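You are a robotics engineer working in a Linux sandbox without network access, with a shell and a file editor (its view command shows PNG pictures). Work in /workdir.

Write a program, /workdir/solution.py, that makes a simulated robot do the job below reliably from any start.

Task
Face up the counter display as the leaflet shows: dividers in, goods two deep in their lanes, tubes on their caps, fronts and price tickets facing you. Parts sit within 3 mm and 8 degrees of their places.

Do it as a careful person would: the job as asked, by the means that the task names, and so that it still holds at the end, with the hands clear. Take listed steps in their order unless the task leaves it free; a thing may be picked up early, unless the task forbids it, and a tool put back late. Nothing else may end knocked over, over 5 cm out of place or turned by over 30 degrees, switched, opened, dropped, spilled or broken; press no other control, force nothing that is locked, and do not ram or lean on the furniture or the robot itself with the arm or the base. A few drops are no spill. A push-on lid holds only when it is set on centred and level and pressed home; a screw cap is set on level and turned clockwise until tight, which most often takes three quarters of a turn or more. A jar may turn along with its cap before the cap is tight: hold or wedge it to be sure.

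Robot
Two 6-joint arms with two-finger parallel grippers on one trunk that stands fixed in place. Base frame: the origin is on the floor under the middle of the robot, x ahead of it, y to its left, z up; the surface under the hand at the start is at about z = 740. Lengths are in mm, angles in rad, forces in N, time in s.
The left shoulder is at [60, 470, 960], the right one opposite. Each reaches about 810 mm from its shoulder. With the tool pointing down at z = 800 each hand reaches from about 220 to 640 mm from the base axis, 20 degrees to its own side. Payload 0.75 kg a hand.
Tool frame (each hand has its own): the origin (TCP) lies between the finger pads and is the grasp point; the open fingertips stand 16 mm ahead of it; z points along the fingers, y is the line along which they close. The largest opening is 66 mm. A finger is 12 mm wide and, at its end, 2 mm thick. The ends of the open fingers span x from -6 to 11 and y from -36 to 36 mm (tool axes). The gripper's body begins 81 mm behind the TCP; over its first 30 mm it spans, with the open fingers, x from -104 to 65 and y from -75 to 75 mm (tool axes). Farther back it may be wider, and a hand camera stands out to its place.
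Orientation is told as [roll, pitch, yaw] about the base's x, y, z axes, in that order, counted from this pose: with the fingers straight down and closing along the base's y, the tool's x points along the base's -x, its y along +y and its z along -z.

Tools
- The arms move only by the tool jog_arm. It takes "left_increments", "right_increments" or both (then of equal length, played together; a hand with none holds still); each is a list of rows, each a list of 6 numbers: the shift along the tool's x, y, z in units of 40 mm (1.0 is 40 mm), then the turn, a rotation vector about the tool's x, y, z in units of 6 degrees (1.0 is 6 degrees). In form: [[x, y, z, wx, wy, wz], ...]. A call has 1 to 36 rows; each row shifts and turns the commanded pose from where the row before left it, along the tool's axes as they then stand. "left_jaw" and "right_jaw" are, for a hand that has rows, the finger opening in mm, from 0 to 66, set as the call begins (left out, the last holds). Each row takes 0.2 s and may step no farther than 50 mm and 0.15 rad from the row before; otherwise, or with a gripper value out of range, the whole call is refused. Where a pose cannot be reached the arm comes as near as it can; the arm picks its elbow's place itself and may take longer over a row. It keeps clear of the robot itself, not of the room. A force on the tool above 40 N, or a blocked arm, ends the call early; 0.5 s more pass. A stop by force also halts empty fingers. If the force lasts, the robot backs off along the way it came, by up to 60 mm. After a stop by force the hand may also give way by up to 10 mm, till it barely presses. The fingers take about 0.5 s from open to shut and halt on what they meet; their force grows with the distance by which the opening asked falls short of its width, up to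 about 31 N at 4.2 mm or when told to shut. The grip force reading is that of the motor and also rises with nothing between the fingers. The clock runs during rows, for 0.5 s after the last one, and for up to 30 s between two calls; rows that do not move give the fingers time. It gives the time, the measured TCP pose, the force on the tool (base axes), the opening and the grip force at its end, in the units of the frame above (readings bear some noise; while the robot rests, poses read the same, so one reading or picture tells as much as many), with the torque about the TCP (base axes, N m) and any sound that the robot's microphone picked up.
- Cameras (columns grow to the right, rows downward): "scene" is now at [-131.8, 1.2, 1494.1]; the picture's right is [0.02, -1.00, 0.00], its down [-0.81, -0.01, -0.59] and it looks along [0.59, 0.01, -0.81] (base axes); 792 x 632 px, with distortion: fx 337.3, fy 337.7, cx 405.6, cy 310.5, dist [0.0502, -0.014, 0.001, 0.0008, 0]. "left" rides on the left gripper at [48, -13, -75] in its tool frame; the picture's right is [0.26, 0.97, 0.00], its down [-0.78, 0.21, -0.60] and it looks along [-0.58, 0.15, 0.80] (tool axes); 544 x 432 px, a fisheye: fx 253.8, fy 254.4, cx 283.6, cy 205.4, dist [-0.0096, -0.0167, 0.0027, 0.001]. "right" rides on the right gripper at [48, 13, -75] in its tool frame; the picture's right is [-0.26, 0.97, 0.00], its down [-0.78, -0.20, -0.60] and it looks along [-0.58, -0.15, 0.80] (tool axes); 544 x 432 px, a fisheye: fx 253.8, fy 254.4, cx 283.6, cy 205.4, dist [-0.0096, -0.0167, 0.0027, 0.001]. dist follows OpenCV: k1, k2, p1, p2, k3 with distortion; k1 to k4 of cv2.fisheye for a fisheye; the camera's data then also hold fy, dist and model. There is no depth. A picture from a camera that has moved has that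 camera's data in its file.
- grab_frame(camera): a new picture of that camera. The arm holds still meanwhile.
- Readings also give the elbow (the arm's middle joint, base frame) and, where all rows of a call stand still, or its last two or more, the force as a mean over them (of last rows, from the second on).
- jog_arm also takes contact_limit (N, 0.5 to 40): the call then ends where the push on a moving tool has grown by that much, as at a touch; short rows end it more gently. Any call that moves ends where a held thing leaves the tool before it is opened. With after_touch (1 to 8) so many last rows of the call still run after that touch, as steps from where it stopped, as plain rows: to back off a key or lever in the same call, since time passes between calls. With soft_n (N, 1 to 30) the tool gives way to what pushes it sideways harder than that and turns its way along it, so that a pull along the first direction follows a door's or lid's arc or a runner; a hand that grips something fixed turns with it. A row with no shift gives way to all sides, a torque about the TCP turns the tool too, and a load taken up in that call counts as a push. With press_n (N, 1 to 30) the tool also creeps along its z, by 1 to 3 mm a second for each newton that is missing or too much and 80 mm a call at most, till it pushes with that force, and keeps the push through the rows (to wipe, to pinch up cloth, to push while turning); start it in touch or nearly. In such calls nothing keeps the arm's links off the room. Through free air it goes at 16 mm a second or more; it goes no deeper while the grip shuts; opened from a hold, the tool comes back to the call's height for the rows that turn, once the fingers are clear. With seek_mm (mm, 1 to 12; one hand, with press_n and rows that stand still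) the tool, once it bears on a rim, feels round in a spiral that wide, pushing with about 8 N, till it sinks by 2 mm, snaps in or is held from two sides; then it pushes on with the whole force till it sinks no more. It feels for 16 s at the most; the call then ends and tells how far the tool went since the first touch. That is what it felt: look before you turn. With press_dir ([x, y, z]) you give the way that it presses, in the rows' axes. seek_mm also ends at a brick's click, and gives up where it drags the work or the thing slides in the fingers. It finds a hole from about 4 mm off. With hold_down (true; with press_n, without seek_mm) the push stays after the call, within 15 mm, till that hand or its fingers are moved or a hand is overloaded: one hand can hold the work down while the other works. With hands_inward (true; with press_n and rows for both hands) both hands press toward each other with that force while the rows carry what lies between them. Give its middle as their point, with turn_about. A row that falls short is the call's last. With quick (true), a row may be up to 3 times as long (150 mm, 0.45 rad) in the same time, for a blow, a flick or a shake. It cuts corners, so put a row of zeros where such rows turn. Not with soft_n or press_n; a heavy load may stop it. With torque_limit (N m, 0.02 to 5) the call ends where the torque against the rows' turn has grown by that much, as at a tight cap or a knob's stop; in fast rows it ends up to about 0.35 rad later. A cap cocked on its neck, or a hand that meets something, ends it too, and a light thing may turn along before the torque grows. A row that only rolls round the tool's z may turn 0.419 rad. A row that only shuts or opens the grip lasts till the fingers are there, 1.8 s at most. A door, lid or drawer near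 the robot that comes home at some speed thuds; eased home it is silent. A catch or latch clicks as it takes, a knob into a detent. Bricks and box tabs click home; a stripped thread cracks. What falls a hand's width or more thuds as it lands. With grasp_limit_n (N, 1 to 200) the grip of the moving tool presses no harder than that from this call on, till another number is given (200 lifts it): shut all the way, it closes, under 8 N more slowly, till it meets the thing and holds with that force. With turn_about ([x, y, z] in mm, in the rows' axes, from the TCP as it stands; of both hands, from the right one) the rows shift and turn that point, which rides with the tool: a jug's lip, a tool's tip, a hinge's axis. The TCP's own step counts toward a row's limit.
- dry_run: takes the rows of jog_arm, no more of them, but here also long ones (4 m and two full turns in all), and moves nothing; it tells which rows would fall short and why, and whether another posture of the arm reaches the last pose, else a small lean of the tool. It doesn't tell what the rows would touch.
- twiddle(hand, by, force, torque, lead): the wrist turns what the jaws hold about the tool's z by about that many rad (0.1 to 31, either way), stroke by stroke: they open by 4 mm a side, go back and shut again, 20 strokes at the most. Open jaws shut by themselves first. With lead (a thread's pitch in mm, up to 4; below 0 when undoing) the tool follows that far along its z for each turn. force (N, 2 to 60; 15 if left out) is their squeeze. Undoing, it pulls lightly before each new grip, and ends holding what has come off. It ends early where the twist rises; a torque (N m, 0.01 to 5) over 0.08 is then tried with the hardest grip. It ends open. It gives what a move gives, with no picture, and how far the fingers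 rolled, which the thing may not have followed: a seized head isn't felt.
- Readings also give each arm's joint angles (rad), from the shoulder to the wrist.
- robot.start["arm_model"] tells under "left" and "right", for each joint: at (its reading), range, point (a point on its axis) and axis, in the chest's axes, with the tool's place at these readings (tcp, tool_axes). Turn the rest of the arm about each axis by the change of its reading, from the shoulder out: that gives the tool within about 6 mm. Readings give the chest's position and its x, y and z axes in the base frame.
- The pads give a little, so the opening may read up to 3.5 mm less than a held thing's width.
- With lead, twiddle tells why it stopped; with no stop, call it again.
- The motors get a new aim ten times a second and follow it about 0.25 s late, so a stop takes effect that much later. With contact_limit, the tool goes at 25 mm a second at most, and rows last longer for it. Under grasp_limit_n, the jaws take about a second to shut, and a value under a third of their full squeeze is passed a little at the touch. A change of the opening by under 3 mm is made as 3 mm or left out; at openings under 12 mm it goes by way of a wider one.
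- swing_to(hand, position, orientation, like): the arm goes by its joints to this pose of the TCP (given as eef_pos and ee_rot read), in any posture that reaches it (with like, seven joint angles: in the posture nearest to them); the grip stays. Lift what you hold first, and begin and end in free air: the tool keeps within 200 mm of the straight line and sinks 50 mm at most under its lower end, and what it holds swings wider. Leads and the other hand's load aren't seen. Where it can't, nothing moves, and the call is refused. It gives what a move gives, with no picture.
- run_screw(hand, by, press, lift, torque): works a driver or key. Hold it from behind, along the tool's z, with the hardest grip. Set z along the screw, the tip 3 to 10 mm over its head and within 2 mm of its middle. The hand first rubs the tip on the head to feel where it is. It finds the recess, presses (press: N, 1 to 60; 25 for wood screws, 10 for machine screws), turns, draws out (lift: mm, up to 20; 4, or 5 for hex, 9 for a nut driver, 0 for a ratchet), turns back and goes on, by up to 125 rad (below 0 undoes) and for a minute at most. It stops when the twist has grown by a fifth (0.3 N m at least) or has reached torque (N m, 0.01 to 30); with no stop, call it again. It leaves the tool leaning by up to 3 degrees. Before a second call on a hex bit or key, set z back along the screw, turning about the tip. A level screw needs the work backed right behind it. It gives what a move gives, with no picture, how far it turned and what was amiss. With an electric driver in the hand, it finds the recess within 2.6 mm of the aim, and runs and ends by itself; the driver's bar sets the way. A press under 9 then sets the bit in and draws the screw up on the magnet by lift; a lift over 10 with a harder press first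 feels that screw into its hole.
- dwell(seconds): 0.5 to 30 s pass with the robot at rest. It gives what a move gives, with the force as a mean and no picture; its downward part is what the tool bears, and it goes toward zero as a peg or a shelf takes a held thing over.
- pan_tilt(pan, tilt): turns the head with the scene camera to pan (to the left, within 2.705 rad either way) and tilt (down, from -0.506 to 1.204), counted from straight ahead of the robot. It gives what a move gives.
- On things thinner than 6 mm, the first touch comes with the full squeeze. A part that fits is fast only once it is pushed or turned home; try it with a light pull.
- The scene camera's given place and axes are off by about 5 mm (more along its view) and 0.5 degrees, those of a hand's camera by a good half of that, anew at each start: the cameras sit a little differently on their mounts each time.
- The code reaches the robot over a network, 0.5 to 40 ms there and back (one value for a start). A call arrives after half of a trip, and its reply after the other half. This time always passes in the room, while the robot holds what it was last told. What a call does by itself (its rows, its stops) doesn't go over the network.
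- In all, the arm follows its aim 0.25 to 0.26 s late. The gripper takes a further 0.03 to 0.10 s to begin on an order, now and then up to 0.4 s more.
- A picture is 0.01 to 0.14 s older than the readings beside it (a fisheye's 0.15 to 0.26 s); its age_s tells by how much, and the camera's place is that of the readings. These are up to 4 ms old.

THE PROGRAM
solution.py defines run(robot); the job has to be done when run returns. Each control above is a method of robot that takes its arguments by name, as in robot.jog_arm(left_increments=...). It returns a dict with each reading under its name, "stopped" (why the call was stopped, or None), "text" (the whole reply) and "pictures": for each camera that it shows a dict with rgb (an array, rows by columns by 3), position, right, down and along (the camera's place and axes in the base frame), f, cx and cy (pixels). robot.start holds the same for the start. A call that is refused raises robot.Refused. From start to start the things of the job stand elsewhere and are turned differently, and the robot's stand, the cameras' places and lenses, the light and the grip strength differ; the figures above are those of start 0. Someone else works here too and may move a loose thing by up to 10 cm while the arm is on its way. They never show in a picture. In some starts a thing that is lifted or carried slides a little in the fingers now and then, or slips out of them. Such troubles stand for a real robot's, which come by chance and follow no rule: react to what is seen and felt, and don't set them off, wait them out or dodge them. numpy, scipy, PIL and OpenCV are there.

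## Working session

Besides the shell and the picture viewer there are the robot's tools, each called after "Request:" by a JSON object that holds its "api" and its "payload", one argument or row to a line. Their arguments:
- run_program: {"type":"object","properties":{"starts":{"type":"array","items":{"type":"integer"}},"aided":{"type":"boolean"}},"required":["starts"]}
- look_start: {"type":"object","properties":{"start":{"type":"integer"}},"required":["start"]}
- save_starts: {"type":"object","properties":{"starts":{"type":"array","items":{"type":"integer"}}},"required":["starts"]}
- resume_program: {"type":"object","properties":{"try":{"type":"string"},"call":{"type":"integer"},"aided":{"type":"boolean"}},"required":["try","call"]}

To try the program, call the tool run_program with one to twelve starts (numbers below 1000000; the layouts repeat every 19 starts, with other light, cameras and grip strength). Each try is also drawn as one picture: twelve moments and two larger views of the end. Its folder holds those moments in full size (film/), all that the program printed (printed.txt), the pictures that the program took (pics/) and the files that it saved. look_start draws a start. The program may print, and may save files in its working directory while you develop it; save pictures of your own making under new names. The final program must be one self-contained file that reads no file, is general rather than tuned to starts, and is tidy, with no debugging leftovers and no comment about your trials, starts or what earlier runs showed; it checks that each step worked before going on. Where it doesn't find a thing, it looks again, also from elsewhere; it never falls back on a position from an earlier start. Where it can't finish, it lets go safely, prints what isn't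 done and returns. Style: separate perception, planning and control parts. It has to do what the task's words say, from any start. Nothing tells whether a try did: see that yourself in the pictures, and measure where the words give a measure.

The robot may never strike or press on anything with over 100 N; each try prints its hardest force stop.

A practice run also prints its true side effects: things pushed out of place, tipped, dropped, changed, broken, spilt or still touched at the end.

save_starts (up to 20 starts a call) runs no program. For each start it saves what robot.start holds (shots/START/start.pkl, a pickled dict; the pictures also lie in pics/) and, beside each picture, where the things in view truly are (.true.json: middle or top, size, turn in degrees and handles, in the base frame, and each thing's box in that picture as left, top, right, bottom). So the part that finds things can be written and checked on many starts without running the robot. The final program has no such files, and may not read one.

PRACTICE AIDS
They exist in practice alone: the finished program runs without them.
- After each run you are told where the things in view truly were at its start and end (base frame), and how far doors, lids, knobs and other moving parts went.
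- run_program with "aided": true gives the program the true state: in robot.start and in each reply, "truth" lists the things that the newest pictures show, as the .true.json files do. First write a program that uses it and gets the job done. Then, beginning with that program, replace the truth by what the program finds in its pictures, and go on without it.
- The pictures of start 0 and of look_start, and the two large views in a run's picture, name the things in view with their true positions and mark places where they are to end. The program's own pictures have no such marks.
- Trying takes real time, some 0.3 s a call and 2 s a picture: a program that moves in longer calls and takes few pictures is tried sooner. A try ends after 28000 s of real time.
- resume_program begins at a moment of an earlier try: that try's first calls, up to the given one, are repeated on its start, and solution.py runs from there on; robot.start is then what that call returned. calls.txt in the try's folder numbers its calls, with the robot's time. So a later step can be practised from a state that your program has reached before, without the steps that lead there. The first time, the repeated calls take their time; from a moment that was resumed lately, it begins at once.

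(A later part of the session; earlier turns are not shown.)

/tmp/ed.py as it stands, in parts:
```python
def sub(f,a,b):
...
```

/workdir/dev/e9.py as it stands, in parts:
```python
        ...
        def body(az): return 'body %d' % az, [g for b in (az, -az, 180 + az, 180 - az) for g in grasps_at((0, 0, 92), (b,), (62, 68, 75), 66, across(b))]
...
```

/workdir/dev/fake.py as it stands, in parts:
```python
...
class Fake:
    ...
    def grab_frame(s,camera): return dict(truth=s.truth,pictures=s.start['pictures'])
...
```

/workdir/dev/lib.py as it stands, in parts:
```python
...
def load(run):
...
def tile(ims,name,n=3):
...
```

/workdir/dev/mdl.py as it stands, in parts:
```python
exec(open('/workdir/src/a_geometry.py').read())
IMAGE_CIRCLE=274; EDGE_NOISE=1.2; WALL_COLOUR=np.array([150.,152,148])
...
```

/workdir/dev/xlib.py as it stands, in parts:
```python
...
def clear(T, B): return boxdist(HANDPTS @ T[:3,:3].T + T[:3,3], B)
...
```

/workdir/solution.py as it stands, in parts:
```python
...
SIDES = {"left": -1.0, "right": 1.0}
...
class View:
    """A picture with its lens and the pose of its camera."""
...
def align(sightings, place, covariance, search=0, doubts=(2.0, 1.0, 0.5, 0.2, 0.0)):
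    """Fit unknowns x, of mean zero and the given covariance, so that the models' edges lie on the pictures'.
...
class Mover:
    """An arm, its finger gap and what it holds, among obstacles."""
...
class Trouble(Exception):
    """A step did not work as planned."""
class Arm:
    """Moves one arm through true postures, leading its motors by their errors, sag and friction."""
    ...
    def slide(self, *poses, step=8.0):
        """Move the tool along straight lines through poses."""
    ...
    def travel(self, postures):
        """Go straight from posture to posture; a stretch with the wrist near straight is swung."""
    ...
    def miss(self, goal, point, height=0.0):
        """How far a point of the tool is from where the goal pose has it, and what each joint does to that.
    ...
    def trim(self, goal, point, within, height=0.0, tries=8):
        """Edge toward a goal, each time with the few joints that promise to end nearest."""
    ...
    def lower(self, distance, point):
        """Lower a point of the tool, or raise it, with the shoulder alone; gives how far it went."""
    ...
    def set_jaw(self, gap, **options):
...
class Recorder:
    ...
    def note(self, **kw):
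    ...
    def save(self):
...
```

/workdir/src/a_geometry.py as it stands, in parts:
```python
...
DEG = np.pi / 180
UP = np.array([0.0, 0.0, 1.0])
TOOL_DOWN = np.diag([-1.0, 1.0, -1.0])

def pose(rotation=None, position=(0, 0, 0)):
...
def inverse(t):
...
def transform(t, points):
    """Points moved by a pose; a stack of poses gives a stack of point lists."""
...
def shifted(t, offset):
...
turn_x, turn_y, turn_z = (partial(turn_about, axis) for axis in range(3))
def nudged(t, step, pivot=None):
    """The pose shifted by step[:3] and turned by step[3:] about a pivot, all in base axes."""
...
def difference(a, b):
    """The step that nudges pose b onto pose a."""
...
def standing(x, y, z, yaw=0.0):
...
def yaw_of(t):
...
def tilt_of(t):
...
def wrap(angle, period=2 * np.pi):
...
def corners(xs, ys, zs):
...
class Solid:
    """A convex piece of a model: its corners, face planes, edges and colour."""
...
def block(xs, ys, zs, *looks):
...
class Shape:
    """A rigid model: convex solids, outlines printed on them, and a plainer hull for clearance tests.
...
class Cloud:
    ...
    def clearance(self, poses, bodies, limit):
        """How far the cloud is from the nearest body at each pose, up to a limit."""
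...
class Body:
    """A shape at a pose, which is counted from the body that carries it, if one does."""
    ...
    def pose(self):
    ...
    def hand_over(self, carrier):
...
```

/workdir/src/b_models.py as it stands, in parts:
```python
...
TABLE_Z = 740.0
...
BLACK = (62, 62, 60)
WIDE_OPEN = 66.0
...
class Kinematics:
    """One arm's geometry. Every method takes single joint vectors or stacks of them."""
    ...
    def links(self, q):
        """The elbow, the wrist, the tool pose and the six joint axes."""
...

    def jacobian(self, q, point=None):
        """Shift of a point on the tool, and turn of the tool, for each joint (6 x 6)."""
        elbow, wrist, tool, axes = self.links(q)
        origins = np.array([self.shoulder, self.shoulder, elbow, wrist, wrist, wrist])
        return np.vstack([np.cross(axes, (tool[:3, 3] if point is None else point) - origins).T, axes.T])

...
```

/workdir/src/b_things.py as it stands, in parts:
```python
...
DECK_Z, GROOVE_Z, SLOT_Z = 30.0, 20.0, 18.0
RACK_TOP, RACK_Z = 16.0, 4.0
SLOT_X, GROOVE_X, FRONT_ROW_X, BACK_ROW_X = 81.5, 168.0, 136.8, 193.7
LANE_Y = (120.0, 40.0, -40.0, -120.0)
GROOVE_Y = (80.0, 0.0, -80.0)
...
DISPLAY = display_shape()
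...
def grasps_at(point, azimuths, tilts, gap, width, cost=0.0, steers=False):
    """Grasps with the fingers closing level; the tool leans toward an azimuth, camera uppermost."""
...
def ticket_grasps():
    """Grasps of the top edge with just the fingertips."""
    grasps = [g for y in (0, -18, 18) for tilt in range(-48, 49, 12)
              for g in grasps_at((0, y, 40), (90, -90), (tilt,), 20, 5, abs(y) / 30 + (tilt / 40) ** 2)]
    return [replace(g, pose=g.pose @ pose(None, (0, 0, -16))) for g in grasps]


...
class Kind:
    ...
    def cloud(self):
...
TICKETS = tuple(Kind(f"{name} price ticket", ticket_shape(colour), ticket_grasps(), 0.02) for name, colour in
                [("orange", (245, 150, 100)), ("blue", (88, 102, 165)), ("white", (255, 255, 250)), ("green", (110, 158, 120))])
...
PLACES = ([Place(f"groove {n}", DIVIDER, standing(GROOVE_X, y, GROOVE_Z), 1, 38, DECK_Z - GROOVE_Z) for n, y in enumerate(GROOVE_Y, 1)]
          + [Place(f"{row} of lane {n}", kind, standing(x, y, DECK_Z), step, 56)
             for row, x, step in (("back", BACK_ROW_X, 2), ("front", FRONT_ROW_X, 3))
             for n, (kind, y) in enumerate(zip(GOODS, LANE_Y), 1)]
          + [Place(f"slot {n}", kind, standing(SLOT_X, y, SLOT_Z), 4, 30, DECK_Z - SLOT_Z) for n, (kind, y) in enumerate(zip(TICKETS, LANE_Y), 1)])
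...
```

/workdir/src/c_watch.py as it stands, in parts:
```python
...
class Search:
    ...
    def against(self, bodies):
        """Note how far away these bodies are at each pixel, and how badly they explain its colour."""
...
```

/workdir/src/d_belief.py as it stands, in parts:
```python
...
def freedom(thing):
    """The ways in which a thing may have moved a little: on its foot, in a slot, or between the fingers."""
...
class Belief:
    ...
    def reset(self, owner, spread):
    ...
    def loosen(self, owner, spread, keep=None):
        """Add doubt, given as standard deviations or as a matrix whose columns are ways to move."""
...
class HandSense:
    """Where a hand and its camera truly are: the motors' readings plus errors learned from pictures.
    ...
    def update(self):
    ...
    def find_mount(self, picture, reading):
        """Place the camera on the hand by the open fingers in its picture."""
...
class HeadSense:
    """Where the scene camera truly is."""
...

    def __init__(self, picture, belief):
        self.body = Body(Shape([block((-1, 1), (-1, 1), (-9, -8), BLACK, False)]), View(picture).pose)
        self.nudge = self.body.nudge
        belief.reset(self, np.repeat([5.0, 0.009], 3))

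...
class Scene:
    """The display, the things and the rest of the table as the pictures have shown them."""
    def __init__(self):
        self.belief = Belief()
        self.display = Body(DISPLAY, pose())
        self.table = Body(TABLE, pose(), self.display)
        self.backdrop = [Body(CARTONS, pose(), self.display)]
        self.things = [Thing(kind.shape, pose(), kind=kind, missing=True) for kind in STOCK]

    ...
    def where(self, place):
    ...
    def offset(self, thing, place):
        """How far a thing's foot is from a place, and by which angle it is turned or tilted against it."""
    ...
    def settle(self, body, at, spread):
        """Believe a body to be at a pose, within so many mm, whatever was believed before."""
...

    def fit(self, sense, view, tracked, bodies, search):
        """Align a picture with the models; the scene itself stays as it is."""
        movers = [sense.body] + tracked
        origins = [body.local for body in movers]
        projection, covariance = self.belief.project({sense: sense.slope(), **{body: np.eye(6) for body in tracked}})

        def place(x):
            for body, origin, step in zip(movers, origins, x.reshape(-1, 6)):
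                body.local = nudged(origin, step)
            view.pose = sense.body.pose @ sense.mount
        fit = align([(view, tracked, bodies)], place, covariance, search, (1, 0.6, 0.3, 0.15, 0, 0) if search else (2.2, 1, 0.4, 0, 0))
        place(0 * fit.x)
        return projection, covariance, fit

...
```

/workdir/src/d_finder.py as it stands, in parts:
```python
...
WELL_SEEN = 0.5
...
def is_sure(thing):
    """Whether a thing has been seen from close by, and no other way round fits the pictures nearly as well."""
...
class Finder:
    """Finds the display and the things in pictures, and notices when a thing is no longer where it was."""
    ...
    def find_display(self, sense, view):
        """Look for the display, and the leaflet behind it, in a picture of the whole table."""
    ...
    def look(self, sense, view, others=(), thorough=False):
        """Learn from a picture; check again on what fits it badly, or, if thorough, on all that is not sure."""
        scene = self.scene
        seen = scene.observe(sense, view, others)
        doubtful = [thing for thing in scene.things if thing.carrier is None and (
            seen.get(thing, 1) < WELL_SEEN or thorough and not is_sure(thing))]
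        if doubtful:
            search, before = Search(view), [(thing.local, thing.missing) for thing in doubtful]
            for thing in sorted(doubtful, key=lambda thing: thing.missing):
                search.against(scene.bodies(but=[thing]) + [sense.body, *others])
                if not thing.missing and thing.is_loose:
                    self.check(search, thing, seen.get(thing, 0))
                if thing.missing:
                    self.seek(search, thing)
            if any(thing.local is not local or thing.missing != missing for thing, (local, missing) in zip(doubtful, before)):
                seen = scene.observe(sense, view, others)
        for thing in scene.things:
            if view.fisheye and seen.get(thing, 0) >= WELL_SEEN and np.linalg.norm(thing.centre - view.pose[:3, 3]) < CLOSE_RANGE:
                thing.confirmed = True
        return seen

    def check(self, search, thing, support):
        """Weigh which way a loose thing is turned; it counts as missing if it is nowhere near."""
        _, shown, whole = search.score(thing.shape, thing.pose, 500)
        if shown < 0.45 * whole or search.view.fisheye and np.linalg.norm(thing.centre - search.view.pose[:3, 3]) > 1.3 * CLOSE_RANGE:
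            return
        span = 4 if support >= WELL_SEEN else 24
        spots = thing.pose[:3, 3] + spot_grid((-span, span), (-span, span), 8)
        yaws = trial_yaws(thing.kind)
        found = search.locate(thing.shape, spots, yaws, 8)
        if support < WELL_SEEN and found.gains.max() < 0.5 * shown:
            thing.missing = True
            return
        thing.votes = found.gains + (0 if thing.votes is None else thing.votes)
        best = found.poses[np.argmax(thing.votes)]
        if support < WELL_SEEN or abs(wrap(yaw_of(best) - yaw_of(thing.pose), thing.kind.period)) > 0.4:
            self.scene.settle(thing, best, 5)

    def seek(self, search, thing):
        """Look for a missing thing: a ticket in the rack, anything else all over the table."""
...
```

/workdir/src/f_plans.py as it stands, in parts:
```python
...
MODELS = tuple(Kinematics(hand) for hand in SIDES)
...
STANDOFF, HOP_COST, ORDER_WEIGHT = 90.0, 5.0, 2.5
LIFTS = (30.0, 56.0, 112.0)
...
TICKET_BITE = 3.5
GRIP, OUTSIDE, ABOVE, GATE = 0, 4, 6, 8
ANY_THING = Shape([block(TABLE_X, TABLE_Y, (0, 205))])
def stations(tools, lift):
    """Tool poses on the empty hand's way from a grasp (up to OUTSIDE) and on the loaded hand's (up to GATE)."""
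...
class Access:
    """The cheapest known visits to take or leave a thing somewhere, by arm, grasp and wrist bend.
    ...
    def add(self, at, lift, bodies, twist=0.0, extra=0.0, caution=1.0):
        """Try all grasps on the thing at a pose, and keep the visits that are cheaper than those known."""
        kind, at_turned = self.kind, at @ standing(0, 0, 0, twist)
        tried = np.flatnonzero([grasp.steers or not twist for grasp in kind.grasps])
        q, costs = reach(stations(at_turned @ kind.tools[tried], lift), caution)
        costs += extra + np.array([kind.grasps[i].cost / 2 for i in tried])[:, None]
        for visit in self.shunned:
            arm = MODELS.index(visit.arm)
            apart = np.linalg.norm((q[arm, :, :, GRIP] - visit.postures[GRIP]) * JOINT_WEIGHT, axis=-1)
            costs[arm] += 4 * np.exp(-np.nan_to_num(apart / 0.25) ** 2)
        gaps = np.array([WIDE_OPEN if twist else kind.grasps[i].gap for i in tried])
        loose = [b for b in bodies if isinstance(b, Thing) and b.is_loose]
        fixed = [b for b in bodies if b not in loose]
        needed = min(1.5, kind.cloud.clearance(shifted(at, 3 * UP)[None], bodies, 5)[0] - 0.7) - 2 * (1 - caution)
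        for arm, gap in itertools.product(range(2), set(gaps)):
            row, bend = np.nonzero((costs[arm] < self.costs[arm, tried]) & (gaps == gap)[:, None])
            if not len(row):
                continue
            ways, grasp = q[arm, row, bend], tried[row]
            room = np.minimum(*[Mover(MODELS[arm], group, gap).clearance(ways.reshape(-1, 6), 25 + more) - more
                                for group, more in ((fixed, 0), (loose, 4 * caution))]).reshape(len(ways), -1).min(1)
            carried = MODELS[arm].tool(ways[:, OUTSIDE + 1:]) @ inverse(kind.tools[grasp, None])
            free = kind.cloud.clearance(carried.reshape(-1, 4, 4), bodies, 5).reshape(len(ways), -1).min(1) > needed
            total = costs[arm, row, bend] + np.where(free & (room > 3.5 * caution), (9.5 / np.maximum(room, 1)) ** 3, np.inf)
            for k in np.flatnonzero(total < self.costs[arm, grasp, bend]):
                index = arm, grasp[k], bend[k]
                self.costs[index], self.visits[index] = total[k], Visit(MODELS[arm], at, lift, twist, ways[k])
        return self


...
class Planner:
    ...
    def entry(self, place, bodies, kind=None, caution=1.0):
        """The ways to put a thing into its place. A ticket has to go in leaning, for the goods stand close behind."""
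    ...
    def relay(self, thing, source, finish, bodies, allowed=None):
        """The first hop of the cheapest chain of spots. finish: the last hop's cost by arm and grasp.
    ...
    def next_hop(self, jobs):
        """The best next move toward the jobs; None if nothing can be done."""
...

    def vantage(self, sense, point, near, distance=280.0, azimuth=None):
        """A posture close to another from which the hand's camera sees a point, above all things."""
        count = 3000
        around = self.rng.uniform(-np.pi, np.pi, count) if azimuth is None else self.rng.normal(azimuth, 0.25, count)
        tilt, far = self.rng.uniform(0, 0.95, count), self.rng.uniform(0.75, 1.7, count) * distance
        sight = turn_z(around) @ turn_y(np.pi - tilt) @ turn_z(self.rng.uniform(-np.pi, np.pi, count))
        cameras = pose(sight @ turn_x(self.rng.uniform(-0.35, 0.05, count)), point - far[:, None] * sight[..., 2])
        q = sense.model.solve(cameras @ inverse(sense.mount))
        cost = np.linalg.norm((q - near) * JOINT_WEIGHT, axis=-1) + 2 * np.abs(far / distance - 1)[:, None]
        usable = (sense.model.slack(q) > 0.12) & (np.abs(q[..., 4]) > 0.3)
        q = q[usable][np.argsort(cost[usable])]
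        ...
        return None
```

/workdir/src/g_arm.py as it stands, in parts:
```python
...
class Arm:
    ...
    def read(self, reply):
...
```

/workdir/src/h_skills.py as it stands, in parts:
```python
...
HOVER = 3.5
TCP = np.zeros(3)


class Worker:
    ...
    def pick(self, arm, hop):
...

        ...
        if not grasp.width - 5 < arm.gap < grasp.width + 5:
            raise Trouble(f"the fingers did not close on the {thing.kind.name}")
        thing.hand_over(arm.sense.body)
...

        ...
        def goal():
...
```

```bash
cd /workdir && cat dev/lib.py dev/ed.py dev/q.py; cat > /tmp/p.py <<'E'
exec(open('/workdir/dev/lib.py').read())
for h in SIDES:
    K=Kinematics(h); print(K.links(np.array([-0.6,-0.6,1.9,0,1.5,0]))[:3])
E
cd dev && python /tmp/p.py; python - <<'E'
import pickle
L=pickle.load(open('/workdir/runs/014_start0/log.pkl','rb')) if __import__('os').path.exists('/workdir/runs/014_start0/log.pkl') else None
print(L['start']['truth'][:3]); print([ (e['name'], list(e['reply'].keys())) for e in L['log'][:4]])
E
```

```text
import glob, pickle, json, time, os
for _f in sorted(glob.glob('/workdir/src/*.py')): exec(compile(open(_f).read(), _f, 'exec'))
np.set_printoptions(precision=2, suppress=True, linewidth=170)
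def load(run):
    return pickle.load(open(glob.glob(f'/workdir/runs/{run:03d}_*')[0]+'/log.pkl','rb')) if isinstance(run,int) else pickle.load(open(run+'/log.pkl','rb'))
def tile(ims,name,n=3):
    ims=list(ims)
    while len(ims)%n: ims.append(np.zeros_like(ims[0]))
    cv2.imwrite('/workdir/v/'+name,np.vstack([np.hstack(ims[i:i+n]) for i in range(0,len(ims),n)]))
def overlay(view,sets,scale=2):
    im=cv2.resize(np.clip(view.rgb[:,:,::-1]*view.gain[::-1],0,255).astype(np.uint8),None,fx=scale,fy=scale,interpolation=cv2.INTER_CUBIC)
    for e in sets:
        px=view.pixels(transform(e.body.pose,e.points))
        for i,p in enumerate(px):
            c=(0,255,255)
            if e.found is not None:
                r=abs((p-e.found[i])@e.normals[i]); c=(0,220,0) if r<1.2*e.noise[i] and e.weight[i]>.3 else (0,0,255) if e.weight[i]>.3 else (255,0,255)
            cv2.circle(im,tuple(np.rint(((p+.5)*scale-.5)*8).astype(int)),8,c,-1,cv2.LINE_AA,3)
    return im
def show(view,tracked,bodies,scale=2,reach=2):
    sets=[expected_edges(view,b,bodies) for b in tracked]
    for e in sets: match_edges(view,e,reach*e.noise)
    return overlay(view,sets,scale)
def read_pose(r,h): return pose(Rotation.from_euler('xyz',r[h+'_ee_rot']).as_matrix()@TOOL_DOWN,r[h+'_eef_pos'])
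def upright(view,at,fov=60,size=(260,400),im=None):
    eye=view.pose[:3,3]; z=unit(np.array(at)-eye); x=unit(np.cross(z,UP)); y=np.cross(z,x); f=size[1]/2/np.tan(fov*DEG/2)
    u,v=np.meshgrid(np.arange(size[0])-size[0]/2,np.arange(size[1])-size[1]/2)
    px=view.pixels(eye+u[...,None]*x+v[...,None]*y+f*z)
    return np.clip(view.sample(px)[:,:,::-1],0,255).astype(np.uint8).copy()
fm=lambda v,k=1:' '.join('%6.1f'%(x*k) for x in v)
exec(open('/workdir/dev/truth.py').read())
def replay(L,call):
    n=[n for n in L['notes'] if n['kind']=='pic' and n['call']==call][0]
    v=View(L['log'][call-1]['reply']['pictures'][n['hand']]); v.pose=n['camera']; v.gain=n['gain']
    B=[Body(DISPLAY,n['display'])]+[Body(KINDS[k].shape,p) for k,p,m in n['things'] if not m]
    al=B+[Body(TABLE,n['display'])]+([Body(hand_shape(round(n['gap'])),n['tool'])] if n['hand']!='scene' else [])
    return v,B,al
def pics(run,calls,n=3,scale=1,name='a.png',dots=True):
    L=load(run); ims=[]
    for c in calls:
        v,B,al=replay(L,c); im=show(v,B if dots else [],al,scale); im=cv2.resize(im,(int(544*scale),int(432*scale))); cv2.putText(im,str(c),(4,22),0,.7,(0,255,255),2); ims.append(im)
    tile(ims,name,n)
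def calls(run,a,b):
    L=load(run)
    for i in range(a,b+1):
        e=L['log'][i-1]; r=e.get('reply',{}); h=e['kw'].get('hand') or e['kw'].get('camera') or [k for k in e['kw'] if 'incr' in k][0].split('_')[0]
        if e['name']=='grab_frame': print(i,'pic'); continue
        if not r: print(i,e); continue
        print(i,e['name'][:5],h[0],len(e['kw'].get(h+'_increments',[])),e['kw'].get(h+'_jaw',''),'pos',fm(r[h+'_eef_pos']),'rot',fm(r[h+'_ee_rot'],57.3),'F',fm(r[h+'_force']),'gap',r[h+'_finger_gap'],r[h+'_grasp_force'],r['stopped'] or '',r.get('sound',''))
def truth_at(L,call):
    tr=[]
    for e in L['log'][:call][::-1]:
        if 'reply' in e and e['name']=='grab_frame': return e['reply']['truth']
def single(L,call,name,near,spread=3,fix=None):
    v,B,al=replay(L,call); D=B[0]; b=min([b for b in B if b.shape is KINDS[name].shape],key=lambda b:np.linalg.norm((inverse(D.pose)@b.pose)[:2,3]-near[:2]))
    c0=v.pose; b0=D.pose@standing(*near); hand=al[-1]; m=inverse(c0)@hand.pose
    if fix: fix(B)
    def place(x): v.pose=nudged(c0,x[:6]); hand.local=v.pose@m; b.local=nudged(b0,x[6:])
    f=align([(v,[D,b],al)],place,np.diag(np.r_[1.5,1.5,1.5,.005,.005,.005,RESTING*spread]**2),0,(2,1,.4,0,0))
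    return f,v,b,D,al
def plot(series,size=(320,260),title=''):
    im=np.full((size[1],size[0],3),255,np.uint8); P=np.vstack([np.c_[x,y] for x,y in series]); lo,hi=P.min(0),P.max(0); sp=np.maximum(hi-lo,1e-6); lo=lo-.08*sp; sp=sp*1.16
    to=lambda p:np.rint(np.c_[(p[:,0]-lo[0])/sp[0]*size[0],size[1]-(p[:,1]-lo[1])/sp[1]*size[1]]).astype(np.int32)
    for k in (0,1):
        st=10**np.floor(np.log10(sp[k]/3)); st*=[1,2,5][int(np.searchsorted([2,5],sp[k]/3/st))]
        for v in np.arange(np.ceil(lo[k]/st),(lo[k]+sp[k])/st)*st:
            p=np.array([lo,lo+sp]); p[:,k]=v; a,b=to(p); cv2.line(im,tuple(a),tuple(b),(220,220,220)); cv2.putText(im,'%g'%round(v,4),(int(a[0])+1,int(a[1])-2),0,.35,(90,90,90))
    for (x,y),c in zip(series,[(200,0,0),(0,0,220),(0,150,0),(0,140,220),(160,0,160),(0,0,0)]*5):
        p=to(np.c_[x,y]); cv2.polylines(im,[p],False,c,1,cv2.LINE_AA)
        for q in p: cv2.circle(im,tuple(q),2,c,-1)
    cv2.putText(im,title,(60,14),0,.5,(0,0,0)); cv2.rectangle(im,(0,0),size,(0,0,0)); return im
def frames(s):
    L=load(glob.glob('/workdir/runs/01[45]_start%d'%s)[0]); return L,[(e['kw']['camera'],e['reply']) for e in L['log'] if e['name']=='grab_frame']
def sub(f,a,b):
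    f='/workdir/'+f; s=open(f).read(); assert s.count(a)==1,(f,a,s.count(a)); open(f,'w').write(s.replace(a,b))
import sys; exec(open('/workdir/dev/lib.py').read()); exec(sys.argv[1])
(array([ -38.92,  402.32, 1241.44]), array([ 199.66,  565.54, 1321.69]), array([[  -0.78,   -0.56,    0.28,  254.87],
       [  -0.53,    0.83,    0.19,  603.32],
       [  -0.33,    0.  ,   -0.94, 1133.53],
       [   0.  ,    0.  ,    0.  ,    1.  ]]))
(array([ -38.92, -402.32, 1241.44]), array([ 199.66, -565.54, 1321.69]), array([[  -0.78,    0.56,    0.28,  254.87],
       [   0.53,    0.83,   -0.19, -603.32],
       [  -0.33,    0.  ,   -0.94, 1133.53],
       [   0.  ,    0.  ,    0.  ,    1.  ]]))
[{'name': 'lane divider', 'centre': [340.0, 142.0, 767.0], 'size': [16.0, 110.0, 55.0], 'yaw': -6.0, 'tilt': 0, 'foot_top_z': [740.0, 795.0]}, {'name': 'lane divider', 'centre': [328.0, -76.0, 767.0], 'size': [16.0, 110.0, 55.0], 'yaw': 135.0, 'tilt': 0, 'foot_top_z': [740.0, 795.0]}, {'name': 'lane divider', 'centre': [402.0, -354.0, 767.0], 'size': [16.0, 110.0, 55.0], 'yaw': -23.0, 'tilt': 0, 'foot_top_z': [740.0, 795.0]}]
[('swing_to', ['stopped', 'text', 't', 'left_eef_pos', 'left_ee_rot', 'left_force', 'left_moment', 'left_finger_gap', 'left_grasp_force', 'left_joint angles', 'left_elbow', 'right_eef_pos', 'right_ee_rot', 'right_force', 'right_moment', 'right_finger_gap', 'right_grasp_force', 'right_joint angles', 'right_elbow', 'chest position', 'chest axes', 'head pan, tilt', 'truth', 'pictures']), ('jog_arm', ['stopped', 'text', 't', 'left_eef_pos', 'left_ee_rot', 'left_force', 'left_moment', 'left_finger_gap', 'left_grasp_force', 'left_joint angles', 'left_elbow', 'right_eef_pos', 'right_ee_rot', 'right_force', 'right_moment', 'right_finger_gap', 'right_grasp_force', 'right_joint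 angles', 'right_elbow', "left joints allow a turn about the tool's z of", 'chest position', 'chest axes', 'head pan, tilt', 'truth', 'pictures']), ('swing_to', ['stopped', 'text', 't', 'left_eef_pos', 'left_ee_rot', 'left_force', 'left_moment', 'left_finger_gap', 'left_grasp_force', 'left_joint angles', 'left_elbow', 'right_eef_pos', 'right_ee_rot', 'right_force', 'right_moment', 'right_finger_gap', 'right_grasp_force', 'right_joint angles', 'right_elbow', 'chest position', 'chest axes', 'head pan, tilt', 'truth', 'pictures']), ('jog_arm', ['stopped', 'text', 't', 'left_eef_pos', 'left_ee_rot', 'left_force', 'left_moment', 'left_finger_gap', 'left_grasp_force', 'left_joint angles', 'left_elbow', 'right_eef_pos', 'right_ee_rot', 'right_force', 'right_moment', 'right_finger_gap', 'right_grasp_force', 'right_joint angles', 'right_elbow', "right joints allow a turn about the tool's z of", 'chest position', 'chest axes', 'head pan, tilt', 'truth', 'pictures'])]
```

```bash
cd /workdir && mkdir -p old && mv src/h_skills.py old/h_skills_old.py && cat > src/h_rig.py <<'E'


# ======================================================================
# Control: travelling and looking
# ======================================================================

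PARK = np.array([-0.6, -0.6, 1.9, 0.0, 1.5, 0.0])
HEAD_POSES = ((0.0, 0.9), (0.25, 0.8), (-0.25, 0.8), (0.0, 1.05))
SEARCH_POINTS = ((290, 120), (290, -120), (110, 300), (110, -300), (-60, 150), (-60, -150), (330, 350), (330, -350),
                 (20, 480), (20, -480), (160, 0))


class Rig:
    """Both arms and all cameras: takes the arms through free air and keeps the scene up to date."""

    def __init__(self, robot):
        self.robot, self.rng = robot, np.random.default_rng(0)
        self.scene = Scene()
        self.finder, self.planner = Finder(self.scene), Planner(self.scene, self.rng)
        self.arms = {hand: Arm(robot, HandSense(hand, self.scene.belief)) for hand in SIDES}
        self.head = None
        self.search_points = itertools.cycle(SEARCH_POINTS)
        for hand, arm in self.arms.items():
            arm.sense.find_mount(robot.start["pictures"][hand], arm.reading)

    def held(self, arm):
        return next((thing for thing in self.scene.things if thing.carrier is arm.sense.body), None)

    def route(self, arm, start, goal):
        """A free way between two postures; it passes above all things if both are that high."""
        thing = self.held(arm)
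        mover = Mover(arm.model, self.scene.bodies(but=[thing]), arm.gap, *((thing.kind.cloud, thing.local) if thing else ()))
        high = replace(mover, bodies=mover.bodies + [Body(ANY_THING, self.scene.table.pose)])
        for option in ([high] if high.clearance(np.array([start, goal])).min() > 15 else []) + [mover]:
            route = option.route(start, goal, self.rng)
            if route is not None:
                return route
        raise Trouble(f"the {arm.hand} arm finds no free way")

    def go(self, arm, q):
        """Travel to a posture, with the other arm out of the way."""
        for other in self.arms.values():
            if other is not arm:
                self.park(other)
        arm.travel(self.route(arm, arm.q, q))

    def park(self, arm):
        if np.abs(arm.q - PARK).max() > 0.15:
            arm.travel(self.route(arm, arm.q, PARK))

    def picture(self, camera):
        return View(self.robot.grab_frame(camera=camera)["pictures"][camera])

    def look(self, sense, thorough=False):
        """Learn from a new picture; gives for each body that should show how well it does."""
        arms = [arm.model.body(arm.q) for arm in self.arms.values() if arm.sense is not sense]
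        return self.finder.look(sense, self.picture(sense.name), arms, thorough)

    def inspect(self, point, distance=280.0, azimuth=None, arms=None):
        """Look at a point from above all things, with the hand that gets there most easily."""
        for arm in sorted(arms or self.arms.values(), key=lambda arm: np.linalg.norm(arm.pose[:2, 3] - point[:2])):
            q = self.planner.vantage(arm.sense, point, arm.q, distance, azimuth)
            if q is not None:
                self.go(arm, q)
                return self.look(arm.sense, thorough=True)
        return {}

    def survey(self):
        """Find the display, let each hand learn its errors there, and take stock of the table."""
        for arm in self.arms.values():
            self.park(arm)
        for pan, tilt in HEAD_POSES:
            self.robot.pan_tilt(pan=pan, tilt=tilt)
            view = self.picture("scene")
            self.head = HeadSense(view, self.scene.belief)
            if self.finder.find_display(self.head, view):
                break
        else:
            raise Trouble("the display is not to be seen")
        for arm in self.arms.values():
            self.go(arm, self.planner.vantage(arm.sense, transform(self.scene.display.pose, (100, 0, 30)), arm.q, 330))
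            self.look(arm.sense)
        self.finder.look(self.head, view, thorough=True)

    def find_all(self):
        """Look from one place after another until every thing is found, and which way it faces is clear."""
        asked = []
        for _ in range(2 * len(SEARCH_POINTS)):
            unsure = [thing for thing in self.scene.things if not is_sure(thing) and asked.count(thing) < 4]
            found = [thing for thing in unsure if not thing.missing]
            if found:
                thing = min(found, key=lambda thing: min(np.linalg.norm(thing.centre - arm.pose[:3, 3]) for arm in self.arms.values()))
                azimuth = (None, 0, np.pi, None)[asked.count(thing)]
                self.inspect(thing.centre, 280, None if azimuth is None else yaw_of(thing.pose) + azimuth)
                asked.append(thing)
            elif unsure:
                self.inspect(transform(self.scene.display.pose, (*next(self.search_points), 60)), 330)
            else:
                break
E
cat > src/i_carry.py <<'E'


# ======================================================================
# Control: picking and placing
# ======================================================================

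HOVER = 3.5
TCP = np.zeros(3)
PUSH_GAP, PUSH_HEIGHT = 16.0, 43.0


class Changed(Trouble):
    """Things are no longer where they were when the hop was planned."""


class Carry:
    """One hop, carried out."""

    def __init__(self, rig, hop):
        self.rig, self.scene, self.hop = rig, rig.scene, hop
        self.arm, self.thing = rig.arms[hop.source.arm.hand], hop.thing
        self.goal = None

    def look(self, thorough=False):
        """Take a picture, in which the thing has to show where it is believed to be."""
        if self.rig.look(self.arm.sense, thorough).get(self.thing, 0) < 0.4:
            raise Changed(f"the {self.thing.kind.name} is not where it was expected")

    def grasp_pose(self, back=0.0):
        return self.thing.pose @ standing(0, 0, 0, self.hop.source.twist) @ self.hop.grasp.pose @ pose(None, (0, 0, -back))

    def pick(self):
        arm, thing, grasp, source = self.arm, self.thing, self.hop.grasp, self.hop.source
        arm.set_jaw(WIDE_OPEN if source.twist else grasp.gap)
        self.rig.go(arm, source.postures[OUTSIDE])
        self.look()
        moved = difference(thing.pose, source.pose)
        if np.linalg.norm(moved[:3]) > 6 or np.linalg.norm(moved[3:]) > 0.15:
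            raise Changed(f"the {thing.kind.name} has moved")
        arm.slide(self.grasp_pose(36))
        self.look()
        arm.trim(self.grasp_pose(36), TCP, 2.0, tries=3)
        arm.slide(self.grasp_pose())
        arm.trim(self.grasp_pose(), TCP, 1.3, tries=3)
        arm.set_jaw(0)
        if abs(arm.gap - grasp.width) > 5:
            raise Trouble(f"the fingers did not close on the {thing.kind.name}")
        self.scene.take(thing, arm.sense, grasp, source.twist)
        arm.slide(*stations(arm.pose, source.lift)[[ABOVE, GATE]])
        self.look()

    def holding_pose(self, up=0.0):
        """The tool's pose at which the thing, as it sits in the fingers, is so high over its goal."""
        return shifted(self.goal.pose, up * UP) @ inverse(self.thing.local)

    def hover(self, up, within):
        """Hold the thing just over a height above its goal, so that the shoulder alone can lower it there."""
        arm, thing = self.arm, self.thing
        for _ in range(4):
            arm.trim(self.holding_pose(up), thing.local[:3, 3], within, HOVER)
            self.look()
            if np.linalg.norm(arm.miss(self.holding_pose(up), thing.local[:3, 3], HOVER)[0]) < within + 0.3:
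                break

    def land(self, depth, within):
        """Lower the thing onto its goal, or so deep into it; tells whether it sits there."""
        arm, thing = self.arm, self.thing
        self.hover(depth, within)
        arm.lower(thing.pose[2, 3] - self.goal.pose[2, 3] - depth + 3, thing.local[:3, 3])
        if depth:
            arm.slide(self.goal.pose @ pose(None, -2.5 * UP) @ inverse(thing.local), step=2.5)
            self.scene.belief.loosen(thing, 2 * freedom(thing))
        self.look()
        off = transform(inverse(self.goal.pose), thing.pose[:3, 3])
        return np.linalg.norm(off[:2]) < 2.2 * within and off[2] < (1 if thing.kind in TICKETS else 2)

    def put(self):
        arm, thing = self.arm, self.thing
        hop = self.rig.planner.onward(self.hop, arm.q)
        if hop is None:
            raise Trouble(f"there is nowhere to put the {thing.kind.name}")
        self.goal = Body(thing.shape, hop.target.pose)
        self.goal.hand_over(self.scene.display)
        depth = 0.0 if hop.place is None else TICKET_BITE if thing.kind in TICKETS else hop.place.depth
        self.rig.go(arm, hop.target.postures[GATE])
        self.look()
        arm.slide(self.holding_pose(hop.target.lift), self.holding_pose(depth + 12))
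        self.look()
        for attempt in range(4):
            if self.land(depth, 0.7 if hop.place else 2.5) or attempt == 3:
                break
            arm.slide(self.holding_pose(depth + HOVER + 2), step=2.5)
        if thing.kind in TICKETS:
            self.scene.leave(thing, arm.sense, thing.pose, hop.place)
            arm.set_jaw(PUSH_GAP)
            self.straighten()
        else:
            self.scene.leave(thing, arm.sense, standing(*thing.pose[:2, 3], self.goal.pose[2, 3], yaw_of(thing.pose)), hop.place)
            arm.set_jaw(hop.grasp.gap)
        arm.slide(arm.pose @ pose(None, (0, 0, -STANDOFF / 2)))
        self.look()
        arm.slide(arm.pose @ pose(None, (0, 0, -STANDOFF / 2)))
        self.look()

    def straighten(self):
        """Push a leaning ticket upright with the near fingertip, so that it drops into its slot."""
        arm, thing = self.arm, self.thing
        place = self.scene.where(thing.place)
        leans = np.arange(15, 36, 3) * DEG
        tools = (place @ pose(turn_y(-leans), (-3, 0, PUSH_HEIGHT))
                 @ pose(None, (PUSH_GAP / 2, 0, -TICKET_PINCH_Z)) @ self.hop.grasp.pose)
        tool = self.rig.planner.roomiest(arm.model, arm.q, tools, PUSH_GAP, thing)
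        arm.slide(tool, step=3)
        self.scene.settle(thing, place, 2)
        self.look()
E
cat > src/j_job.py <<'E'


# ======================================================================
# The job
# ======================================================================

MOST_HOPS = 60
TOLERANCES = (1.6, 1.9, 2.3, 2.6, 2.9)
MOST_ASKEW = 5.5 * DEG


class Job:
    def __init__(self, robot):
        self.rig = Rig(robot)
        self.scene, self.planner = self.rig.scene, self.rig.planner
        self.astray, self.attempts = [], []

    def sits_well(self, thing, tolerance):
        distance, angle = self.scene.offset(thing, thing.place)
        return distance < tolerance and angle < MOST_ASKEW

    def open_jobs(self):
        """Pairs of a thing and a place: what has to be put right, or else what the earliest open step asks for."""
        things = self.scene.things
        self.astray = [thing for thing in self.astray if thing.place]
        if self.astray:
            return [(self.astray[0], self.astray[0].place)]
        empty = [place for place in PLACES if all(thing.place is not place for thing in things)]
        return [(thing, place) for place in empty if place.step == empty[0].step
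                for thing in things if thing.kind is place.kind and thing.place is None and not thing.missing]

    def carry(self, hop):
        carry = Carry(self.rig, hop)
        carry.pick()
        carry.put()
        place = hop.thing.place
        if place:
            self.attempts.append(place)
            if self.attempts.count(place) <= len(TOLERANCES) and not self.sits_well(hop.thing, TOLERANCES[self.attempts.count(place) - 1]):
                self.astray.append(hop.thing)

    def work(self):
        self.rig.survey()
        for _ in range(MOST_HOPS):
            self.rig.find_all()
            jobs = self.open_jobs()
            if not jobs:
                return
            hop = self.planner.next_hop(jobs)
            if hop is None:
                raise Trouble("no way is found to go on")
            self.astray = [thing for thing in self.astray if thing is not hop.thing]
            try:
                self.carry(hop)
            except Changed as trouble:
                print(trouble)
                if any(map(self.rig.held, self.rig.arms.values())):
                    raise

    def finish(self):
        for arm in self.rig.arms.values():
            self.rig.park(arm)


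def run(robot):
    job = Job(robot)
    try:
        job.work()
        job.finish()
    except Trouble as trouble:
        print("Not done:", trouble)
E
cat > /tmp/p.py <<'E'
exec(open('/workdir/dev/ed.py').read())
sub('src/b_models.py','''    def jacobian(self, q, point=None):''','''    def body(self, q):
        """A rough model of all that the arm may hide in one posture."""
        elbow, wrist, tool, _ = self.links(q)
        girth = corners(*[(-48, 48)] * 3)
        parts = [np.vstack([a + girth, b + girth]) for a, b in ((self.shoulder, elbow), (elbow, wrist))]
        parts.append(transform(tool, np.vstack([corners((-115, 68), (-78, 78), (-200, -60)), corners((-10, 12), (-38, 38), (16,))])))
        return Body(Shape([Solid(points, BLACK, False) for points in parts], motley=True), pose())

    def jacobian(self, q, point=None):''')
sub('src/b_things.py','''grasps_at((0, y, 40), (90, -90)''','''grasps_at((0, y, TICKET_PINCH_Z), (90, -90)''')
sub('src/b_things.py','''RACK_TOP, RACK_Z = 16.0, 4.0
''','''RACK_TOP, RACK_Z = 16.0, 4.0
TICKET_PINCH_Z = 40.0
''')
sub('src/d_belief.py','''    def __init__(self, picture, belief):
        self.body = Body(Shape([block((-1, 1), (-1, 1), (-9, -8), BLACK, False)]), View(picture).pose)''','''    def __init__(self, view, belief):
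        self.body = Body(Shape([block((-1, 1), (-1, 1), (-9, -8), BLACK, False)]), view.pose)''')
sub('src/d_belief.py','''        self.display = Body(DISPLAY, pose())''','''        self.display = Body(DISPLAY, standing(380, 0, TABLE_Z))''')
sub('src/d_belief.py','''    def fit(self, sense, view, tracked, bodies, search):''','''    def take(self, thing, sense, grasp, twist):
        """Believe a thing to be in a hand: a tube tips over its foot to the fingers' middle, a flat thing lies flat on them."""
        thing.hand_over(sense.body)
        local = thing.local @ standing(0, 0, 0, twist)
        foot, pinch = local[:3, 3], transform(local, grasp.pose[:3, 3])
        shift = np.array([0, -pinch[1], 0])
        if thing.kind.round:
            thing.local = nudged(local, np.r_[TCP, np.cross(pinch - foot, shift) / np.sum((pinch - foot) ** 2)])
        else:
            thing.local = nudged(local, np.r_[shift, np.cross(local[:3, :3] @ grasp.pose[:3, 1], (0, 1, 0))], pinch)
        thing.place, thing.votes, sense.payload = None, None, thing.kind.mass
        self.belief.reset(thing, 1.5 * freedom(thing))

    def leave(self, thing, sense, at, place):
        """Believe a thing to have left a hand and to rest at a pose."""
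        thing.carrier, thing.place, sense.payload = None, place, 0.0
        self.settle(thing, at, 2)

    def fit(self, sense, view, tracked, bodies, search):''')
sub('src/i_carry.py','''TCP = np.zeros(3)
''','')
sub('src/a_geometry.py','''TOOL_DOWN = ''','''TCP = np.zeros(3)
TOOL_DOWN = ''')
sub('src/d_finder.py','''        doubtful = [thing for thing in scene.things if thing.carrier is None and (
            seen.get(thing, 1) < WELL_SEEN or thorough and not is_sure(thing))]
''','''        doubtful = [thing for thing in scene.things if seen.get(thing, 1) < WELL_SEEN or thorough and not is_sure(thing)]
''')
sub('src/d_finder.py','''                search.against(scene.bodies(but=[thing]) + [sense.body, *others])
                if not thing.missing and thing.is_loose:
                    self.check(search, thing, seen.get(thing, 0))
                if thing.missing:
                    self.seek(search, thing)
''','''                around = scene.bodies(but=[thing]) + [sense.body, *others]
                if thing.is_loose:
                    self.check(search.against(around), thing, seen.get(thing, 0))
                elif view.fisheye and seen.get(thing, 1) < WELL_SEEN:
                    self.refit(view, thing, around)
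                if thing.missing:
                    self.seek(search.against(around), thing)
''')
sub('src/d_finder.py','''    def check(self, search, thing, support):''','''    def refit(self, view, thing, around):
        """Fit a thing anew that may have slid in the fingers or been nudged in its place."""
        origin, modes = thing.local, 5 * freedom(thing)

        def place(x):
            thing.local = nudged(origin, x)
        fits = [align([(view, [thing], around + [thing])], place, modes @ modes.T, search) for search in (0, 30)]
        best = max(fits, key=lambda fit: fit.support[thing])
        thing.local = origin
        if best.support[thing] > WELL_SEEN + 0.1 and best.count[thing] >= 40:
            self.scene.settle(thing, nudged(origin, best.x), 2)

    def check(self, search, thing, support):''')
sub('src/f_plans.py','''        kind, at_turned = self.kind, at @ standing(0, 0, 0, twist)
''','''        kind, at_turned = self.kind, at @ standing(0, 0, 0, twist)
        if kind.cloud.clearance(at[None], [body for body in bodies if isinstance(body, Thing)], 5)[0] < -6:
            return self
''')
sub('src/f_plans.py','''    def vantage(self, sense, point''','''    def onward(self, hop, q):
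        """How a hop goes on from a posture, with the thing as it really sits in the fingers: as planned, or else to any spot."""
        thing, bodies = hop.thing, self.scene.bodies(but=[hop.thing])
        kind = replace(thing.kind, grasps=[replace(hop.grasp, pose=inverse(thing.local))])
        source, here = Access(kind), (MODELS.index(hop.source.arm), 0, int(q[4] < 0))
        source.costs[here], source.visits[here] = 0, replace(hop.source, postures=np.tile(q, (GATE + 1, 1)))
        target = self.entry(hop.place, bodies, kind, 0.6) if hop.place else Access(kind).add(hop.target.pose, LIFTS[0], bodies, caution=0.6)
        return self.hop(thing, hop.place, source, target) or self.relay(
            thing, source, np.zeros((2, 1)), bodies, lambda poses: np.ones(len(poses), bool))

    def roomiest(self, model, q, tools, gap, thing):
        """Of some tool poses near a thing, the one that is near at hand and leaves good room."""
        mover, options = Mover(model, self.scene.bodies(but=[thing]), gap), []
        for tool in tools:
            line = model.line(q, tool)
            if line is not None:
                options.append((mover.clearance(line, 9).min() - 3 * np.abs(line[-1] - q).max(), tool))
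        return max(options, key=lambda option: option[0], default=(0, None))[1]

    def vantage(self, sense, point''')
sub('src/f_plans.py','''        tilt, far = self.rng.uniform(0, 0.95, count), self''','''        tilt, far = self.rng.uniform(0 if azimuth is None else 0.55, 0.95, count), self''')
E
python /tmp/p.py; cat > dev/spy.py <<'E'


import time, traceback
def fm(v, k=1): return ' '.join('%5.1f' % (x * k) for x in v)
def last(robot): return next((e['reply'] for e in robot.log[::-1] if 't' in e.get('reply', {})), robot.start)
def short(b): return ''.join(w[0] for w in b.kind.name.split()) if isinstance(b, Thing) else 'D'
def describe(sc, hop):
    g = hop.grasp.pose; z = g[:3, 2]; goal = inverse(sc.display.pose) @ hop.target.pose
    return '%-18s %s -> %-16s (%4.0f %4.0f %4.0f) %s h%3.0f tilt %2.0f az %3.0f lift %.0f tw %.0f lean %.0f cost %.1f' % (hop.thing.kind.name, np.round(hop.thing.pose[:2, 3]), hop.place.name if hop.place else 'spot', *goal[:2, 3], yaw_of(goal) / DEG, hop.source.arm.hand[0], g[2, 3], np.arccos(-z[2]) / DEG, np.arctan2(-g[0, 1], g[1, 1]) / DEG % 180, hop.source.lift, hop.source.twist / DEG, tilt_of(goal) / DEG, hop.cost)
def truth_error(robot, scene, thing):
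    tr = [t for t in robot.log[-1].get('reply', {}).get('truth', []) if t['name'] == thing.kind.name]
    if not tr: return ''
    t = min(tr, key=lambda t: np.linalg.norm(t['centre'] - thing.centre))
    return 'err %s yaw %5.1f tilt %s/%.1f' % (fm(thing.centre - t['centre']), wrap(yaw_of(thing.pose) - (t['yaw'] + 90) * DEG, thing.kind.period) / DEG, t.get('tilt'), tilt_of(thing.pose) / DEG)
def spy(robot, job):
    rig, scene = job.rig, job.scene; look = rig.finder.look; state = dict(focus=None)
    def watched(sense, view, *a, **k):
        t0 = time.time(); before = sense.body.pose; was = [(t.missing, t.centre) for t in scene.things]; seen = look(sense, view, *a, **k); d = difference(sense.body.pose, before); f = state['focus']
        robot.note(kind='pic', hand=sense.name, camera=view.pose, gain=view.gain, tool=sense.body.pose, gap=rig.arms[sense.name].gap if sense.name in SIDES else 0, display=scene.display.pose, things=[(t.kind.name, t.pose, t.missing) for t in scene.things], seen={scene.things.index(b) if b in scene.things else -1: v for b, v in seen.items()})
        extra = ''
        if f is not None:
            extra = truth_error(robot, scene, f) + ' at %s' % fm((inverse(scene.display.pose) @ f.pose)[:3, 3])
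            if f.carrier is not None:
                g = state['grasp']; e = difference(f.local, inverse(g.pose)); extra += ' in hand %s|%s' % (fm(transform(f.local, g.pose[:3, 3])), fm(e[3:], 1 / DEG))
        for t, (m, c) in zip(scene.things, was):
            if t.missing != m and (len(robot.log) > 30 or t.missing): extra += ' [%s %s]' % (short(t), 'LOST' if t.missing else 'found')
            elif not m and np.linalg.norm(t.centre - c) > 5: extra += ' [%s JUMP %.0f]' % (short(t), np.linalg.norm(t.centre - c))
        print('  #%d %s d %.1f/%.1f [%s] %s %.1fs' % (len(robot.log), sense.name[0], np.linalg.norm(d[:3]), np.linalg.norm(d[3:]) / DEG, ' '.join('%s%s%.0f' % ('*' if b is f else '', short(b), 100 * v) for b, v in seen.items() if b is f or v < .5 or b is scene.display), extra, time.time() - t0))
        return seen
    rig.finder.look = watched
    pick, put = Carry.pick, Carry.put
    def my_pick(c):
        state.update(focus=c.thing, grasp=c.hop.grasp)
        print('HOP #%d t=%.0f' % (len(robot.log), last(robot)['t']), describe(scene, c.hop)); robot.note(kind='hop', text=describe(scene, c.hop))
        pick(c); print('  holds: gap %.1f (width %.1f) grip %.1f' % (c.arm.gap, c.hop.grasp.width, last(robot)[c.arm.hand + '_grasp_force']))
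    def my_put(c):
        put(c)
        if c.thing.place: print('  PLACED: off %.1f mm %.1f deg' % tuple(np.array(scene.offset(c.thing, c.thing.place)) / [1, DEG]))
        elif c.hop.place: print('  DIVERTED')
    Carry.pick, Carry.put = my_pick, my_put
_run, _init = run, Job.__init__
def run(robot):
    robot = Recorder(robot); t0 = time.time()
    def init(job, r): _init(job, r); spy(robot, job)
    Job.__init__ = init
    try: _run(robot)
    except Exception: print('CRASH', traceback.format_exc())
    finally:
        print('END calls %d t %.0f real %.0f cpu %.0f' % (len(robot.log), last(robot)['t'], time.time() - t0, time.process_time())); robot.save()
E
dev/bx.sh spy.py; python -c "
import solution"; du -sh runs; df -h /workdir | tail -1; ls -la runs/014_start0 | head -20
```

```text
547M	runs
/dev/vda        252G  2.2G   80G   3% /
total 10968
drwxr-xr-x  4 agent agent     4096 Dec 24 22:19 .
drwxr-xr-x 24 agent agent     4096 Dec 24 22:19 ..
-rw-r--r--  1 agent agent      432 Jan  1  1970 calls.txt
drwxr-xr-x  2 agent agent     4096 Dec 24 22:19 film
-rw-r--r--  1 agent agent   962321 Jan  1  1970 film.png
-rw-r--r--  1 agent agent 10153809 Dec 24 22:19 log.pkl
drwxr-xr-x  2 agent agent     4096 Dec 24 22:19 pics
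-rw-r--r--  1 agent agent       19 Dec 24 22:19 printed.txt
-rw-r--r--  1 agent agent    88548 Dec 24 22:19 solution.py
```

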